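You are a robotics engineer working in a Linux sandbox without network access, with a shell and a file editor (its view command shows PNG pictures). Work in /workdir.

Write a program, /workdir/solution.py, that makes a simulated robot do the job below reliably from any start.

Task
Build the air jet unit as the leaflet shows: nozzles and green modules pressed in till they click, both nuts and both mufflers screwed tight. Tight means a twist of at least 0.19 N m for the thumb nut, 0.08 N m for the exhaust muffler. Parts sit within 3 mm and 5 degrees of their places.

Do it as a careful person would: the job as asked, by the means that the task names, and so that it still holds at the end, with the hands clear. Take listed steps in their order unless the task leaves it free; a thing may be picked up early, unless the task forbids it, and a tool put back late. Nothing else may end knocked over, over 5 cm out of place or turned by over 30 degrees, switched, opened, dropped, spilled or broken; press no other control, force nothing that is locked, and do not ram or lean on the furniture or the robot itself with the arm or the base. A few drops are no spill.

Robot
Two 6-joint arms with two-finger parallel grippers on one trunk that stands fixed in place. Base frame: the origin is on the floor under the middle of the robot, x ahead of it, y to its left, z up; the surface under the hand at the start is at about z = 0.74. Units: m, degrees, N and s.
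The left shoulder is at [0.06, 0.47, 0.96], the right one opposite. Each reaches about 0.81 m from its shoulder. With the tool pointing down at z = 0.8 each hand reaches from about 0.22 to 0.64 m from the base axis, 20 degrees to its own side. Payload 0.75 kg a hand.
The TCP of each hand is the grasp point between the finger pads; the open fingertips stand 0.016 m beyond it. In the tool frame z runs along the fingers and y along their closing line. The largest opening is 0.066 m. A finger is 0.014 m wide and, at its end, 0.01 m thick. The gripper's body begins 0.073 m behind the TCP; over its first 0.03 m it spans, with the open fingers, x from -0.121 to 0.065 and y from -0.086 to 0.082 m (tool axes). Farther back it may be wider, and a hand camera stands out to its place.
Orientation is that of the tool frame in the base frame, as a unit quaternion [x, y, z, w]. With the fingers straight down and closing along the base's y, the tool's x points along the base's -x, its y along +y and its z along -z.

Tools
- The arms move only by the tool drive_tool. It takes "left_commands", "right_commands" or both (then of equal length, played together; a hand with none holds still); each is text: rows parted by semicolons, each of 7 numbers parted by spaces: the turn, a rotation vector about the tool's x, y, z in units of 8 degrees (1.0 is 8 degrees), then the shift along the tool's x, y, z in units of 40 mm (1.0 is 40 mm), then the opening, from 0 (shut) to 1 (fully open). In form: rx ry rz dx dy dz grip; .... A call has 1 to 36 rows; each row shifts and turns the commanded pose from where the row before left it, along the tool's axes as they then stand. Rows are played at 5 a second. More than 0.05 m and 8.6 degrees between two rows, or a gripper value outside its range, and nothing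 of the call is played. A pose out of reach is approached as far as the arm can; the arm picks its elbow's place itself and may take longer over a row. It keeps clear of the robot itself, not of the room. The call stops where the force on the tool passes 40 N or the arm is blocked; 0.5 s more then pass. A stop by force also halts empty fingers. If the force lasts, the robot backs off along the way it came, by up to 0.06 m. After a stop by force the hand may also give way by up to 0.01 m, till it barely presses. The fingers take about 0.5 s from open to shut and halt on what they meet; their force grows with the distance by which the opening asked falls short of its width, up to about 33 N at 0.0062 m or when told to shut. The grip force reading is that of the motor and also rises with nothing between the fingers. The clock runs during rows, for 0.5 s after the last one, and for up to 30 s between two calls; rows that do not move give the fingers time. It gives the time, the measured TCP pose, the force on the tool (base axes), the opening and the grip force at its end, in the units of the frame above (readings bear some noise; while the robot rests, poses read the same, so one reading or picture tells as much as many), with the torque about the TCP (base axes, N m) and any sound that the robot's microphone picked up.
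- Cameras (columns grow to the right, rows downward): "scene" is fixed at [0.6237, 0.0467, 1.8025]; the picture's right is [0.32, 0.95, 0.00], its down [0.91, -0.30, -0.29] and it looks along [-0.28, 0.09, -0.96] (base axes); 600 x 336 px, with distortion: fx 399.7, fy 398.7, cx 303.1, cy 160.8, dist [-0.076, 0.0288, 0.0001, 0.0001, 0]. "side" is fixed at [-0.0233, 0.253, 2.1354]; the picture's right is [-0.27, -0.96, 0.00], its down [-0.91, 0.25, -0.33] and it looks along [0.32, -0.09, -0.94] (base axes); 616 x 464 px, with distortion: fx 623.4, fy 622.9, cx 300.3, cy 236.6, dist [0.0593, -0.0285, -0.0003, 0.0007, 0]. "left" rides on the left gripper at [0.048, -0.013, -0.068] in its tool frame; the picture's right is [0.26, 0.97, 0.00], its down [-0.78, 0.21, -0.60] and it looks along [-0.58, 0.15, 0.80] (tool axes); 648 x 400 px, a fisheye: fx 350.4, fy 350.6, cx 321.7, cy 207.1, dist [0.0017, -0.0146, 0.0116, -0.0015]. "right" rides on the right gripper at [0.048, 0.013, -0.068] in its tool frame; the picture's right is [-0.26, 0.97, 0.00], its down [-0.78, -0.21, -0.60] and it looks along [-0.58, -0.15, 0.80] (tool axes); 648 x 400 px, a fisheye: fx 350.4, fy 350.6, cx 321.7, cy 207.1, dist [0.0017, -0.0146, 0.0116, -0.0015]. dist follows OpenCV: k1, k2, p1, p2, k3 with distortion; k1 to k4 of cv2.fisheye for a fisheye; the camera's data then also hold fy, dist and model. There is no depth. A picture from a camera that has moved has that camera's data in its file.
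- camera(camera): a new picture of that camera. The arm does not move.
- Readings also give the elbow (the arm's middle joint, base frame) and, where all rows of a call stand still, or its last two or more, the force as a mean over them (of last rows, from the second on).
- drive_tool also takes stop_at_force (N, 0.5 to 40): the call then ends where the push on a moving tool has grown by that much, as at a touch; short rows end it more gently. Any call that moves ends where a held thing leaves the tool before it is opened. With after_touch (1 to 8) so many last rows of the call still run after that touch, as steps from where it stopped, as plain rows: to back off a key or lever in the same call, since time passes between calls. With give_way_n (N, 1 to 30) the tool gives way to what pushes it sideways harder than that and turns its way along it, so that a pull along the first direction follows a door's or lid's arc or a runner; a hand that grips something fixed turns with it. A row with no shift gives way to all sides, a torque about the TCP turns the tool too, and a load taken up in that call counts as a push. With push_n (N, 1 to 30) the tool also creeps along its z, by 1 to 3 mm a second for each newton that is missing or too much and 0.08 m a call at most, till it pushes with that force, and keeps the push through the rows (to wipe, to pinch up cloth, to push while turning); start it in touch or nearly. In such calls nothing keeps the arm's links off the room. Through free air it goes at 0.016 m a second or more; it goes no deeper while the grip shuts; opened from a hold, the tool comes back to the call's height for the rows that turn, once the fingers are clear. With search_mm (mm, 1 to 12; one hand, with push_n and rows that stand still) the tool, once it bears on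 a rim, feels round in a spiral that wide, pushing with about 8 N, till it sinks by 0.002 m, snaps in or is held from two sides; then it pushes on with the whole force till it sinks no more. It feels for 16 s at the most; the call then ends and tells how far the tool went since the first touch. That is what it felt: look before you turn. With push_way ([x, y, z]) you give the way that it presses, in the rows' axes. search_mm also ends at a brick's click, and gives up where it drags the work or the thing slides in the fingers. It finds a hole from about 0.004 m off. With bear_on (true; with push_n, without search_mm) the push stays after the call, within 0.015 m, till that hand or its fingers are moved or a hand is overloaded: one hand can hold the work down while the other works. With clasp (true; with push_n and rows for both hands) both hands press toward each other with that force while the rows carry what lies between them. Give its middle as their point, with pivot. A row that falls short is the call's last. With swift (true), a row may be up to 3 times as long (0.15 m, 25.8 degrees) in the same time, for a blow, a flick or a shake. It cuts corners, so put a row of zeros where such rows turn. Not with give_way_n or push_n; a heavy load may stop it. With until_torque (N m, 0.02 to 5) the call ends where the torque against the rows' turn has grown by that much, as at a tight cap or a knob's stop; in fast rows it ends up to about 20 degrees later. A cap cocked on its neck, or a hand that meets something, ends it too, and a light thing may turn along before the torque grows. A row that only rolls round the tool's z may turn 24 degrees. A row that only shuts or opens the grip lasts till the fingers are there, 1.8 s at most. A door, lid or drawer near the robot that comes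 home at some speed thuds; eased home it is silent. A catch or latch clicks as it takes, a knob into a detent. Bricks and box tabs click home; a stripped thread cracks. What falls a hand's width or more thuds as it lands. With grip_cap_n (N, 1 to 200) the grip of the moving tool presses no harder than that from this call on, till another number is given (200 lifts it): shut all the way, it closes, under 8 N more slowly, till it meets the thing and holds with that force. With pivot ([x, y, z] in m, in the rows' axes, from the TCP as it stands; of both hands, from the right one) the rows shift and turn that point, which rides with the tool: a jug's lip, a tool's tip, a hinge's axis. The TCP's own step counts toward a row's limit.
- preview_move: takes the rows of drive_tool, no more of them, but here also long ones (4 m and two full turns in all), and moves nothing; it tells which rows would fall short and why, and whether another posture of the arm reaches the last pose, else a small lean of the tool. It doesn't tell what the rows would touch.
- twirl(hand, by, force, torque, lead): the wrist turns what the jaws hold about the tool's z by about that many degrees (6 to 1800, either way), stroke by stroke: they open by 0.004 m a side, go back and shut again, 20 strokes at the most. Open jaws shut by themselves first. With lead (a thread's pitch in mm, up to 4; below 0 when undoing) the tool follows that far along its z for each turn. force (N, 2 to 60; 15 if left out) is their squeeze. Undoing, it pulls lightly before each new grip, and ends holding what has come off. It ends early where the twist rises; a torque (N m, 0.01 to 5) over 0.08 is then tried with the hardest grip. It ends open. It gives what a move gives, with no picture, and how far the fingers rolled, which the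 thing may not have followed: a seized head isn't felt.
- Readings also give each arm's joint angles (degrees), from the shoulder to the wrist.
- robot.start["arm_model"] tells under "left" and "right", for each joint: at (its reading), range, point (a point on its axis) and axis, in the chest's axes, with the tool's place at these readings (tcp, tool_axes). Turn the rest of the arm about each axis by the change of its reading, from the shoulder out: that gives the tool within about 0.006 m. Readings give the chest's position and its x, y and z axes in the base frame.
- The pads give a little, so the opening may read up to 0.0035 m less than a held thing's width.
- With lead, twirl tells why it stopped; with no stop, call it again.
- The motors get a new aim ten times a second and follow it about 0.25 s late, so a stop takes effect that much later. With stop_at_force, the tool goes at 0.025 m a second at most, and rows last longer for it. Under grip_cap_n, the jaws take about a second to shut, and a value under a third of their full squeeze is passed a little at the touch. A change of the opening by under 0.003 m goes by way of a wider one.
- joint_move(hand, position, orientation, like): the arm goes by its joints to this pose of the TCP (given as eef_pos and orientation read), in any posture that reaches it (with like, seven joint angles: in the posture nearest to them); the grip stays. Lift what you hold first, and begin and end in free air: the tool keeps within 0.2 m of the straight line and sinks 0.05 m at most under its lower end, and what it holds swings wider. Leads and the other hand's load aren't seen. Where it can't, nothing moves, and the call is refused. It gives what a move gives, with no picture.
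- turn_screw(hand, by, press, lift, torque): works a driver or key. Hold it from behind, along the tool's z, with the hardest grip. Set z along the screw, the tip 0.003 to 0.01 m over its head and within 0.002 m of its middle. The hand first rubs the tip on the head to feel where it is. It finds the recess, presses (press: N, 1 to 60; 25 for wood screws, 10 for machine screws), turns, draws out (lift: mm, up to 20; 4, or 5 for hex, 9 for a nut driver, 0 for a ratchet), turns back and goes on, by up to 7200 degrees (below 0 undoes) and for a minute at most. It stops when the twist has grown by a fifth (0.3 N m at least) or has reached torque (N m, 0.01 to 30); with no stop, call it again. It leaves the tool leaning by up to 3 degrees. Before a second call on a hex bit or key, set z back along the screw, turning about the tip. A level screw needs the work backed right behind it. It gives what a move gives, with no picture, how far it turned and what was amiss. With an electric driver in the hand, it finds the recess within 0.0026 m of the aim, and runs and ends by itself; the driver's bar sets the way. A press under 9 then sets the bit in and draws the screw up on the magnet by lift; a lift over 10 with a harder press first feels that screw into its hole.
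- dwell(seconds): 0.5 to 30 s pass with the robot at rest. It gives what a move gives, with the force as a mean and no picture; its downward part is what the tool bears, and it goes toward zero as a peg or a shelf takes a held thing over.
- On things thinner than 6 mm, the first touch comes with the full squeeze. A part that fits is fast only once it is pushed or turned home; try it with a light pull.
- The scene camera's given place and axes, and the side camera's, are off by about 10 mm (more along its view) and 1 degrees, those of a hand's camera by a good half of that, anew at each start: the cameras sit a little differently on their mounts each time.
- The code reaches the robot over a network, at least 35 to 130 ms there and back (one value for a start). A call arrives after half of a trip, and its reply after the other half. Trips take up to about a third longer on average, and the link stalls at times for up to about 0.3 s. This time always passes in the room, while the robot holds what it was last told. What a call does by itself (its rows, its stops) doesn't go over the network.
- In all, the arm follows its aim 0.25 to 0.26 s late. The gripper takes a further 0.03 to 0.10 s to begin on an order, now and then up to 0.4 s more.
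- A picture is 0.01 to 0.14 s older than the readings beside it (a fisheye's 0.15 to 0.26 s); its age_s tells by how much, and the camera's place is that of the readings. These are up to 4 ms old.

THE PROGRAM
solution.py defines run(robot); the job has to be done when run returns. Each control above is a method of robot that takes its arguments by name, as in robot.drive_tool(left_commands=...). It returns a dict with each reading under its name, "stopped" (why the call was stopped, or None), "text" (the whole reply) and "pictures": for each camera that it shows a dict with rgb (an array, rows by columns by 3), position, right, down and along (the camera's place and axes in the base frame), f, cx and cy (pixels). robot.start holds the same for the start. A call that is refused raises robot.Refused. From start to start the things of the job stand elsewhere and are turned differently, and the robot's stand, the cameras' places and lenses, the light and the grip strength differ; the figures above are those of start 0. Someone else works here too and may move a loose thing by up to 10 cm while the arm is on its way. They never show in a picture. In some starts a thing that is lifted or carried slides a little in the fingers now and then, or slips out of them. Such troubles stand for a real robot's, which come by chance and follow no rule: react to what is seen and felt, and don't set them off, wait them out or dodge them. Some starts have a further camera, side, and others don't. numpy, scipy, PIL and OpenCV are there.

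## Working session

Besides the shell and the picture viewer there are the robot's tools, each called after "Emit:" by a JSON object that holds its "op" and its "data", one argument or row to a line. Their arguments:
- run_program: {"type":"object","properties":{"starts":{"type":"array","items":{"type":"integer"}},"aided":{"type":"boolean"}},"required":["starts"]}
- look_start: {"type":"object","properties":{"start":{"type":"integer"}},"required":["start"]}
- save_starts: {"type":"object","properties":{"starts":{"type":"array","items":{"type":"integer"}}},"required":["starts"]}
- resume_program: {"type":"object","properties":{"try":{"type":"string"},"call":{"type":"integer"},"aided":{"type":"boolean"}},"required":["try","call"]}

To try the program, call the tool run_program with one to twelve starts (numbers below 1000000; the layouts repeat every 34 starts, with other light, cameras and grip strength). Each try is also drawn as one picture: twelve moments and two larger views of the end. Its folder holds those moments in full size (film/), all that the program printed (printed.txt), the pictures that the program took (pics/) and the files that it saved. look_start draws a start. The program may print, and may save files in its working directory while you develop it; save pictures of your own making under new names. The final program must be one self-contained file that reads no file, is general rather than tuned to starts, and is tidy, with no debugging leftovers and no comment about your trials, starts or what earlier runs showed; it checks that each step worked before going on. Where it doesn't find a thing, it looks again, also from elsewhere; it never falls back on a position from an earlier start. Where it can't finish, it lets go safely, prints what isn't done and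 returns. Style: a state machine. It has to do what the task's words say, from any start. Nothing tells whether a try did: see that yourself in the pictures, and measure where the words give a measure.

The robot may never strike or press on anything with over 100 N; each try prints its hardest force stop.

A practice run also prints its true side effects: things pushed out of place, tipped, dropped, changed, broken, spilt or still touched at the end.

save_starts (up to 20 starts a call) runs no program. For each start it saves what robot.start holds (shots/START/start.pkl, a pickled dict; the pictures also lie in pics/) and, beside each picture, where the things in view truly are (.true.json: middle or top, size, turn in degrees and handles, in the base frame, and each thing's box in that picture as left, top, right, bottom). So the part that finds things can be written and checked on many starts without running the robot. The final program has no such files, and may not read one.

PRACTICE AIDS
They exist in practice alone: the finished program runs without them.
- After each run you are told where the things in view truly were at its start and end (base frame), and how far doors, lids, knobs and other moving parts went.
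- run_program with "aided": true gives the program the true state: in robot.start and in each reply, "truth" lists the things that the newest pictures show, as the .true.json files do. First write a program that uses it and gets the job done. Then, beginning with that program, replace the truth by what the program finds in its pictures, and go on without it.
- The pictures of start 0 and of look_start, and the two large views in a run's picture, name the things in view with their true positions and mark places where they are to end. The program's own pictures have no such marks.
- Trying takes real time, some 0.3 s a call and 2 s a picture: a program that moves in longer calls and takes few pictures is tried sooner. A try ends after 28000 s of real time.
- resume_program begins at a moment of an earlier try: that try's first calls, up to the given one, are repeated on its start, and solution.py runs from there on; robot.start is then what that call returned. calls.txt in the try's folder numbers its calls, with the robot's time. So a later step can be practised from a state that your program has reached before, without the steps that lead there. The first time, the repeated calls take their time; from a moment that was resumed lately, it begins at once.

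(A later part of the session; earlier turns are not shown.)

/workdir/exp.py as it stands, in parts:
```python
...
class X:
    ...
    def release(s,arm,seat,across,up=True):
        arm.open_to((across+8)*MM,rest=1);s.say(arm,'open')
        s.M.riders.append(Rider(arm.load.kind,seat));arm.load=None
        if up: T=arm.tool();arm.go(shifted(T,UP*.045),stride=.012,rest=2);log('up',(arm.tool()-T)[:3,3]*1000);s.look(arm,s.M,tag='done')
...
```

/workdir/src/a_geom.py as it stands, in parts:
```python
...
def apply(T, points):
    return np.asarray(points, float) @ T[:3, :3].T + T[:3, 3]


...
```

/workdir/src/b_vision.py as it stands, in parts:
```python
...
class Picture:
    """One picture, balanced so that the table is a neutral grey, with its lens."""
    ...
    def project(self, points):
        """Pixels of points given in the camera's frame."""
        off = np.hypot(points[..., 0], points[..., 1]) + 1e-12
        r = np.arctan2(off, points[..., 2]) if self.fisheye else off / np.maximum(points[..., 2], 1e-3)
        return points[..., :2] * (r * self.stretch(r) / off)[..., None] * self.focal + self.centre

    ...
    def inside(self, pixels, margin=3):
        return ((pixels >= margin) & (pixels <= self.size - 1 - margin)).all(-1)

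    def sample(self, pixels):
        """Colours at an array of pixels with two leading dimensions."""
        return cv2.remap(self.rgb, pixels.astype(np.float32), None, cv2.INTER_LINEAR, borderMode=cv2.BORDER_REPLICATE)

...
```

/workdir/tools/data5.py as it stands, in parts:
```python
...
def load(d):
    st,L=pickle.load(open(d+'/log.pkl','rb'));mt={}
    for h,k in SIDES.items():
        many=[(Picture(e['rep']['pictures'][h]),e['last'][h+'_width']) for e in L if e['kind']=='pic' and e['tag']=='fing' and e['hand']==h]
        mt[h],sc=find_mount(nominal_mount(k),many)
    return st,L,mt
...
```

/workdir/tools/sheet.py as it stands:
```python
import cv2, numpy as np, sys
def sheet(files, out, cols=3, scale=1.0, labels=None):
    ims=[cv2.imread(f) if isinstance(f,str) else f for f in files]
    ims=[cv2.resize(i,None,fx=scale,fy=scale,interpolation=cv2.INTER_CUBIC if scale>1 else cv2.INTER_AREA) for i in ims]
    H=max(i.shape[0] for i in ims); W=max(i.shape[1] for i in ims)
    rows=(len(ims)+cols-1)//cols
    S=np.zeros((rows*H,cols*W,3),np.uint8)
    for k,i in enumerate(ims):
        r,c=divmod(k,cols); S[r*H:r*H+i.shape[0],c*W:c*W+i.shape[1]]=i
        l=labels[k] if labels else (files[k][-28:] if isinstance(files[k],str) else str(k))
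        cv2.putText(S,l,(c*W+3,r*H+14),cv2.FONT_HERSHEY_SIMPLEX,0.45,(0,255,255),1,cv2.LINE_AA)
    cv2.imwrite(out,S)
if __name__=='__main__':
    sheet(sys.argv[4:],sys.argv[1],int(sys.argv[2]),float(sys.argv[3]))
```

```bash
cd /workdir && for s in 2 31; do echo == $s; grep -v -e "obs left" -e "  load" -e "settled" -e "^lift" -e "^offs" runs/011_start$s/printed.txt | cut -c1-210 | head -72; done
```

```text
== 2
mount left 0.89 [-2.59 -0.23 -5.02  0.3   0.56  0.17]
shut t 37.3 tool [259.03 313.23 761.71] F [ 1.3 -0.6 -1. ] w 23.5 ff 29.0 
  part in seat [ 0.6   0.32  8.07  0.76  0.22 -0.06]
sunk t 60.6 tool [502.85 245.1  782.07] F [-6.   4.3  6.1] w 23.5 ff 29.0 
  part in seat [-0.93  0.32  0.73  0.1   0.3  -0.03]
left STOP stopped in row 2 (left hand): the force on the tool changed by as much as was asked; the commanded pose now lies on the row's line, as far along as the tool got
relax t 61.9 tool [502.6  245.16 782.05] F [-2.6  0.9  1.7] w 23.5 ff 29.3 
open t 62.9 tool [501.87 244.99 782.66] F [-4.7  2.9  0.2] w 31.3 ff 0.2 
up [ 1.01 -1.2  44.11]
shut t 72.6 tool [264.74 457.96 760.7 ] F [-0.4 -0.2  2.4] w 23.6 ff 29.6 
  part in seat [-0.27 -0.6   9.47  0.4  -0.12  0.39]
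sunk t 84.1 tool [381.17 281.89 781.36] F [-1.3  2.9 11. ] w 23.6 ff 28.6 
  part in seat [-0.01  0.13  0.64  0.05  0.34 -0.04]
left STOP stopped in row 2 (left hand): the force on the tool changed by as much as was asked; the commanded pose now lies on the row's line, as far along as the tool got
relax t 85.5 tool [381.   281.9  780.92] F [0.1 0.3 0.3] w 23.6 ff 28.8 
open t 86.7 tool [383.01 281.69 781.89] F [ 0.2 -0.5  0.7] w 31.7 ff 0.0 
up [ 0.89  0.17 45.25]
shut t 96.1 tool [435.66 627.38 759.24] F [-2.6 -1.4  2.1] w 17.4 ff 29.7 
  part in seat [-0.16  0.08 23.58  0.13 -0.15  0.11]
sunk t 110.9 tool [441.14 263.28 819.8 ] F [ 0.4 -0.9  1. ] w 17.4 ff 29.2 
  part in seat [-1.    0.05 13.7   0.05 -0.01  0.02]
sunk t 113.5 tool [441.92 262.67 808.16] F [-1.6  0.9  9.1] w 17.4 ff 29.0 
  part in seat [-1.2   0.57  2.66  0.46 -1.66 -0.44]
open t 114.9 tool [441.71 262.61 804.67] F [ 0.4 -0.1  1.8] w 26.1 ff 0.0 
up [ 2.49 -0.55 49.03]
shut t 124.3 tool [426.76 440.32 760.98] F [2.2 0.1 0.1] w 24.7 ff 28.9 
  part in seat [ 1.39  0.23 12.58  0.1  -0.54 -0.2 ]
  part in seat [-0.28  0.53 12.52  0.22 -0.13 -0.13]
sunk t 139.1 tool [540.65 234.21 827.49] F [-3.4  0.9  7.8] w 24.7 ff 29.1 
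  part in seat [ 0.15  0.47  8.25 -0.13  0.37  0.15]
twirl t 204.3 tool [543.44 233.23 819.05] F [ 0.3  0.1 -0.8] w 58.8 ff 0.1 fingers rolled: 600.0 | strokes: 7
fingers rolled: 600.0 | strokes: 7
  part in seat [   1.21    0.9     1.04    0.24    0.19 -114.42]
twirl t 305.7 tool [543.89 231.56 819.98] F [-3.1  1.6  0.7] w 66.1 ff 0.1 fingers rolled: 482.0 | strokes: 7
fingers rolled: 482.0 | strokes: 7
  part in seat [   0.82    1.23    0.98   -0.88   -0.43 -112.98]
twirl t 383.8 tool [537.07 230.13 812.3 ] F [ 3.2 -2.  -0.8] w 66.1 ff 0.0 fingers rolled: 333.0 | strokes: 4
fingers rolled: 333.0 | strokes: 4
  part in seat [   6.6     4.43   -7.44   -1.71   -0.61 -112.12]
open t 385.1 tool [536.87 230.33 812.22] F [ 0.8 -0.1 -1.1] w 33.8 ff 0.1 
up [-1.33  1.66 44.75]
shut t 396.5 tool [414.44  12.6  779.53] F [ 0.8 -0.8  0. ] w 15.8 ff 29.0 
down t 408.6 tool [270.26 599.92 770.68] F [-1.1  0.7 11. ] w 15.8 ff 28.8 
z 738.86
shut t 420.9 tool [270.22 600.89 772.78] F [-0.5  0.  -0.3] w 15.6 ff 29.4 
  part in seat [-0.03 -1.22 11.51  0.04  0.21  0.03]
  part in seat [ 0.23 -0.19  9.7   0.2  -0.18 -0.01]
sunk t 440.9 tool [569.77 289.51 798.23] F [0.2 0.3 8.2] w 15.6 ff 29.7 
  part in seat [ 0.19  0.25  3.45  0.76 -0.51 -0.03]
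twirl t 505.4 tool [569.43 289.63 801.49] F [-0.7  0.6  0.6] w 45.9 ff 0.0 fingers rolled: 561.0 | strokes: 7
fingers rolled: 561.0 | strokes: 7
  part in seat [ -1.38  -1.37   5.74   1.49   1.47 163.13]
twirl t 558.7 tool [570.23 288.85 804.1 ] F [-1.3  1.4 -0.3] w 45.9 ff 0.0 
fingers rolled: 544.0 | strokes: 5 | stopped: the twist at the wrist rose to the torque asked for
  part in seat [   0.33   -3.04    7.16    0.33   -2.14 -140.36]
open t 560.2 tool [570.39 288.75 804.94] F [-2.4 -0.4  1.3] w 25.2 ff 0.0 
up [-0.39  0.24 43.01]
shut t 569.5 tool [364.73  36.64 774.34] F [-3.4  4.7  1. ] w 13.3 ff 28.7 
down t 580.7 tool [268.95 598.84 768.34] F [-3.3 -2.7 11.1] w 13.3 ff 28.7 
z 739.25
== 31
mount left 0.88 [ 6.97  6.34  3.92 -0.01  1.03 -0.04]
shut t 30.7 tool [467.88 501.7  762.36] F [-4.3 -0.9  0.8] w 23.4 ff 32.2 
  part in seat [ 0.35 -0.31  9.01  0.81  0.08 -0.11]
sunk t 47.8 tool [333.98 241.32 783.34] F [-1.   1.7 11.8] w 23.6 ff 32.2 
  part in seat [ 0.32 -0.82  0.11  0.48 -0.05  0.12]
left STOP stopped in row 2 (left hand): the force on the tool changed by as much as was asked; the commanded pose now lies on the row's line, as far along as the tool got
relax t 49.0 tool [333.82 241.49 783.55] F [-1.1  0.7  3. ] w 23.4 ff 31.3 
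open t 50.1 tool [334.82 243.87 783.35] F [-1.1  0.4  0.9] w 31.4 ff 0.0 
up [-1.6   0.82 45.1 ]
shut t 60.0 tool [479.57 623.03 762.26] F [-3.2 -0.7  2.1] w 23.6 ff 31.9 
  part in seat [-0.39  0.18  8.88  0.28 -0.05  0.13]
sunk t 75.1 tool [346.25 365.95 783.14] F [-2.4  2.4 16.2] w 23.6 ff 32.2 
  part in seat [-0.28 -0.72  0.08  0.34  0.08  0.04]
left STOP stopped in row 2 (left hand): the force on the tool changed by as much as was asked; the commanded pose now lies on the row's line, as far along as the tool got
relax t 76.3 tool [346.48 365.93 783.34] F [-1.3  0.2  4.3] w 23.6 ff 31.3 
open t 77.9 tool [346.26 364.02 783.33] F [ 0.2 -0.8  0.3] w 31.6 ff 0.0 
up [-0.59  0.66 43.83]
shut t 87.0 tool [469.68 318.64 758.85] F [-2.8  1.2  1.6] w 17.2 ff 32.2 
  part in seat [ 0.37 -0.52 24.63 -0.22 -0.47 -0.12]
sunk t 100.5 tool [334.19 305.29 824.94] F [-4.8  2.7 24.1] w 17.4 ff 32.1 
  part in seat [-0.7  -1.38 20.24  0.12 -0.31 -0.27]
left STOP the left tool went since the first touch: [0.0021, -0.0013, -0.012] | stopped in row 3 (left hand): it sank and bears again, or is held from two sides; the commanded pose is now the measured one
push {'push_n': 6, 'search_mm': 2} t 107.6 tool [336.06 303.88 813.12] F [-0.3  0.7  2.4] w 17.4 ff 31.8 
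  part in seat [ 0.19  0.62  8.42 -0.45 -0.13 -0.02]
sunk t 109.8 tool [336.61 303.83 812.17] F [-7.8  5.6 32.7] w 17.4 ff 32.2 
  part in seat [ 0.18  0.93  8.24  0.18 -0.2  -0.01]
open t 112.2 tool [336.23 303.79 812.46] F [ 0.8 -0.1 -0.1] w 26.2 ff 0.0 
up [-0.3   0.44 43.35]
shut t 122.0 tool [472.59  83.57 761.69] F [ 6.6 -5.6 -0.3] w 25.2 ff 31.7 
  part in seat [ 0.46  0.12 12.86  0.05 -0.15  0.14]
sunk t 137.6 tool [325.31 198.97 824.78] F [-1.8  1.5 12.7] w 25.2 ff 32.0 
  part in seat [-0.8  -0.54  7.5  -0.06  0.14 -0.37]
twirl t 198.6 tool [308.88 201.91 808.03] F [-5.3  0.  -2.4] w 39.4 ff 0.2 fingers rolled: 852.0 | strokes: 7
fingers rolled: 852.0 | strokes: 7
  part in seat [  0.38  19.41  -9.26   3.15   2.3  -99.27]
twirl t 220.3 tool [302.55 199.14 804.14] F [0.5 0.4 0.3] w 0.0 ff 6.0 
fingers rolled: 0.0 | strokes: 0 | stopped: the grip shut on nothing
  part in seat [ -1.88  25.58 -13.55   1.79   0.64 -48.27]
twirl t 222.6 tool [301.46 199.89 803.36] F [ 0.3  0.  -0.3] w 0.0 ff 6.0 
fingers rolled: 0.0 | strokes: 0 | stopped: the jaws are shut, and hold nothing
  part in seat [ -1.56  25.98 -13.82   1.79   0.61 -48.42]
open t 223.9 tool [299.44 200.85 802.79] F [-0.8  1.   0.7] w 33.9 ff 0.2 
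up [-0.79  1.45 43.37]
shut t 232.2 tool [381.29   8.12 779.46] F [-2.   3.1  2.1] w 15.5 ff 31.8 
down t 244.2 tool [271.18 600.49 772.43] F [-2.3 -2.1 16.4] w 15.5 ff 31.7 
z 739.92
shut t 253.7 tool [271.15 600.96 772.87] F [-0.8 -0.3  1. ] w 15.8 ff 32.2 
  part in seat [ 0.66 -0.6   8.7   0.35 -0.22  0.06]
  part in seat [ 2.21  0.11  8.44  0.59 -0.59  0.23]
sunk t 276.1 tool [389.39 183.23 796.64] F [2.4 0.3 5.8] w 15.8 ff 32.2 
  part in seat [ 0.64 -0.86  1.    0.78 -0.21  0.28]
twirl t 339.7 tool [387.44 179.44 793.99] F [ 1.4 -1.3 -1.3] w 65.9 ff 0.0 fingers rolled: 282.0 | strokes: 4
fingers rolled: 282.0 | strokes: 4
  part in seat [  -0.54    0.55   -0.87    3.13   -2.3  -167.33]
twirl t 421.5 tool [379.8  180.91 793.97] F [-1.  -0.3  1.4] w 65.8 ff 0.1 
stopped: the force on the tool changed by as much as was asked; the commanded pose is now the measured one | fingers rolled: 399.0 | strokes: 4
  part in seat [  -3.06   10.43   -0.49    1.33    0.23 -114.74]
twirl t 478.0 tool [377.5  173.82 795.05] F [-0.9  0.3  0.1] w 65.9 ff 0.1 
fingers rolled: 359.0 | strokes: 4 | stopped: the twist at the wrist rose to the torque asked for
  part in seat [-11.82  10.66   0.52   1.11   0.77 -61.82]
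open t 479.4 tool [378.59 173.3  794.95] F [ 0.2 -0.7  0.6] w 25.3 ff 0.1 
up [-0.28  0.6  44.63]
shut t 486.5 tool [328.22  19.94 772.29] F [-0.2  1.2  1.3] w 13.1 ff 32.0 
down t 498.6 tool [269.72 600.91 767.61] F [-3.1 -1.5 12.5] w 13.0 ff 32.2 
z 740.1
```

View /workdir/runs/011_start31/film.png

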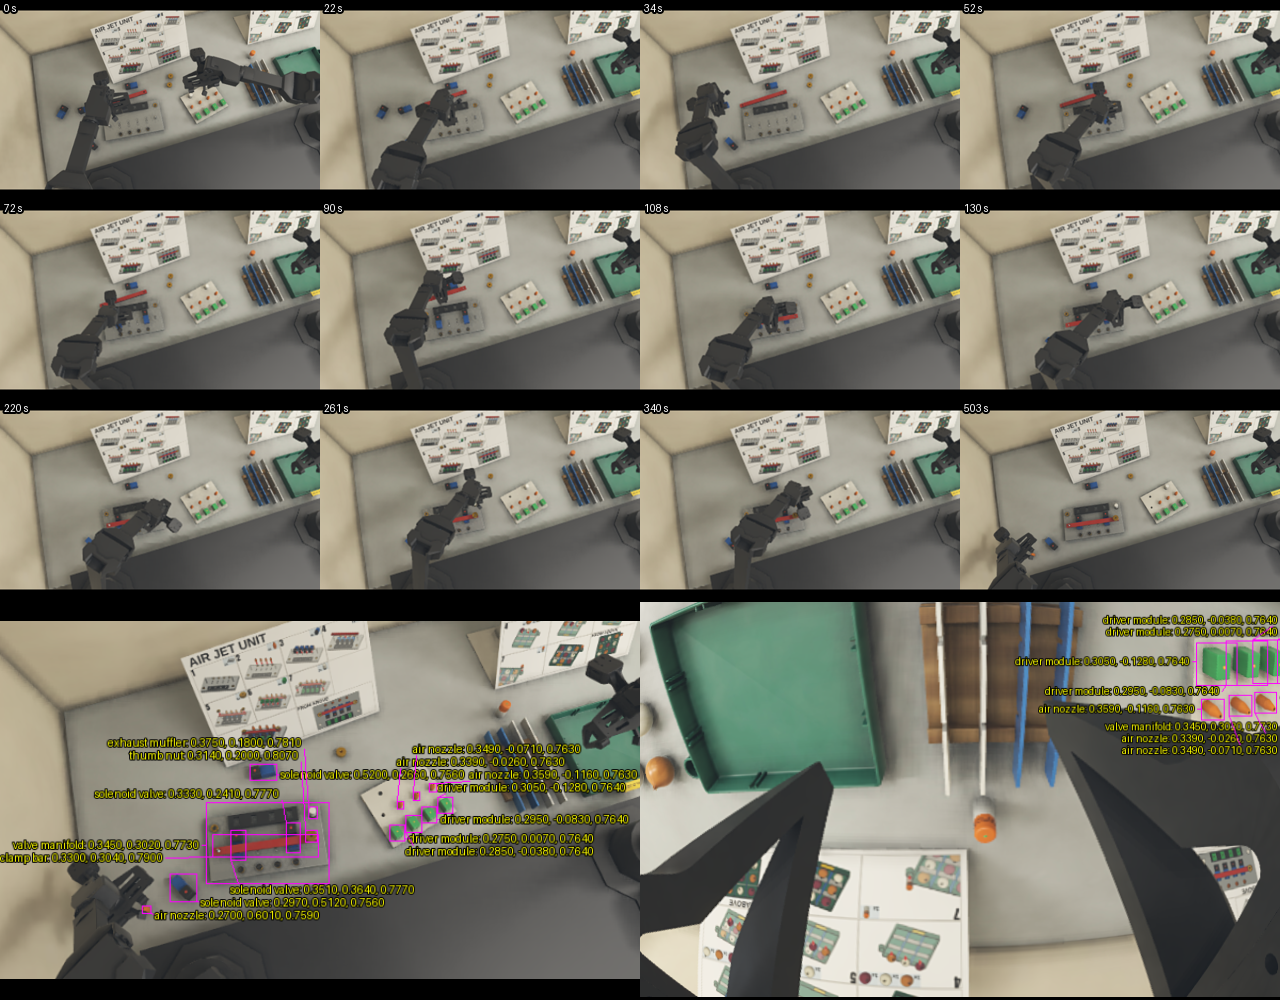

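```bash
cd /workdir
cat > /tmp/t.py <<'E'
import sys; sys.path.insert(0,'/workdir');sys.path.insert(0,'/workdir/tools')
from exp import *
from sheet import sheet
ims=[];L=[]
for s in (0,3,11,12,15,18,22,23,27,29,31,32):
    st=pickle.load(open(f'shots/{s}/start.pkl','rb'));p=Picture(st['pictures']['side'])
    ys,xs=np.meshgrid(np.arange(.9,-.55,-.0025),np.arange(.95,.05,-.0025))
    px=p.project(apply(inv(p.given),np.dstack([xs,ys,xs*0+.74])))
    im=np.clip(p.sample(px)[...,::-1]*255*p.inside(px)[...,None],0,255).astype(np.uint8).copy()
    for y in (.47,-.47): cv2.circle(im,(int((.9-y)/.0025),int((.95-.06)/.0025)),int(.585/.0025),(0,255,255),1)
    for x in np.arange(.1,.9,.1):
        for y in np.arange(-.5,.9,.1): cv2.circle(im,(int((.9-y)/.0025),int((.95-x)/.0025)),1,(255,0,255),-1)
    ims.append(im);L.append(str(s))
sheet(ims,'v/a.png',3,1,L)
E
python3 /tmp/t.py
```

```text
(no output)
```

View /workdir/v/a.png

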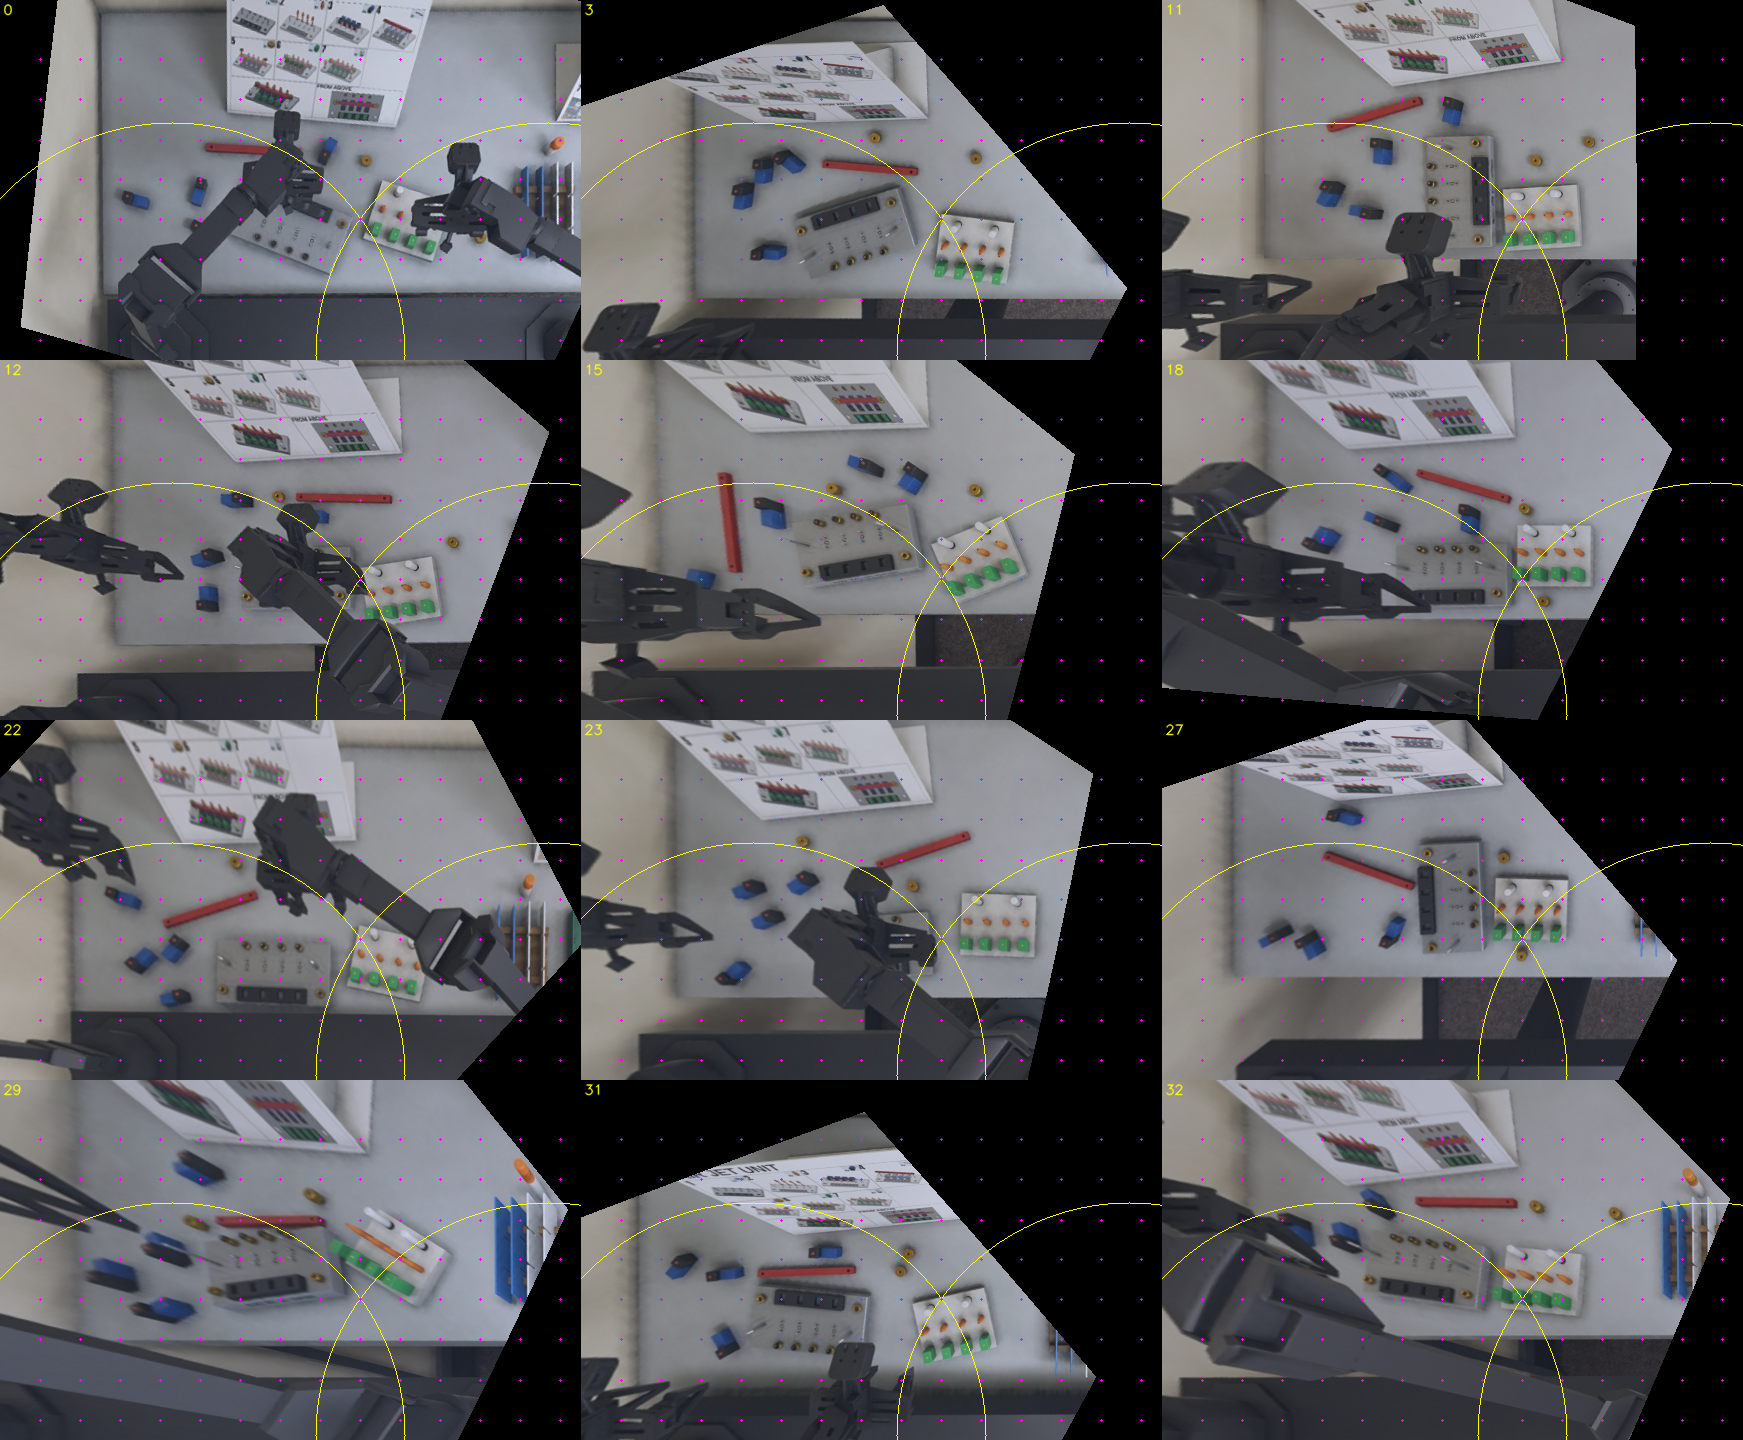

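```bash
cd /workdir && python3 tools/sheet.py v/a.png 2 1.5 shots/0/pics/000_side.png shots/0/pics/000_scene.png shots/27/pics/000_side.png shots/15/pics/000_scene.png
```

```text
(no output)
```

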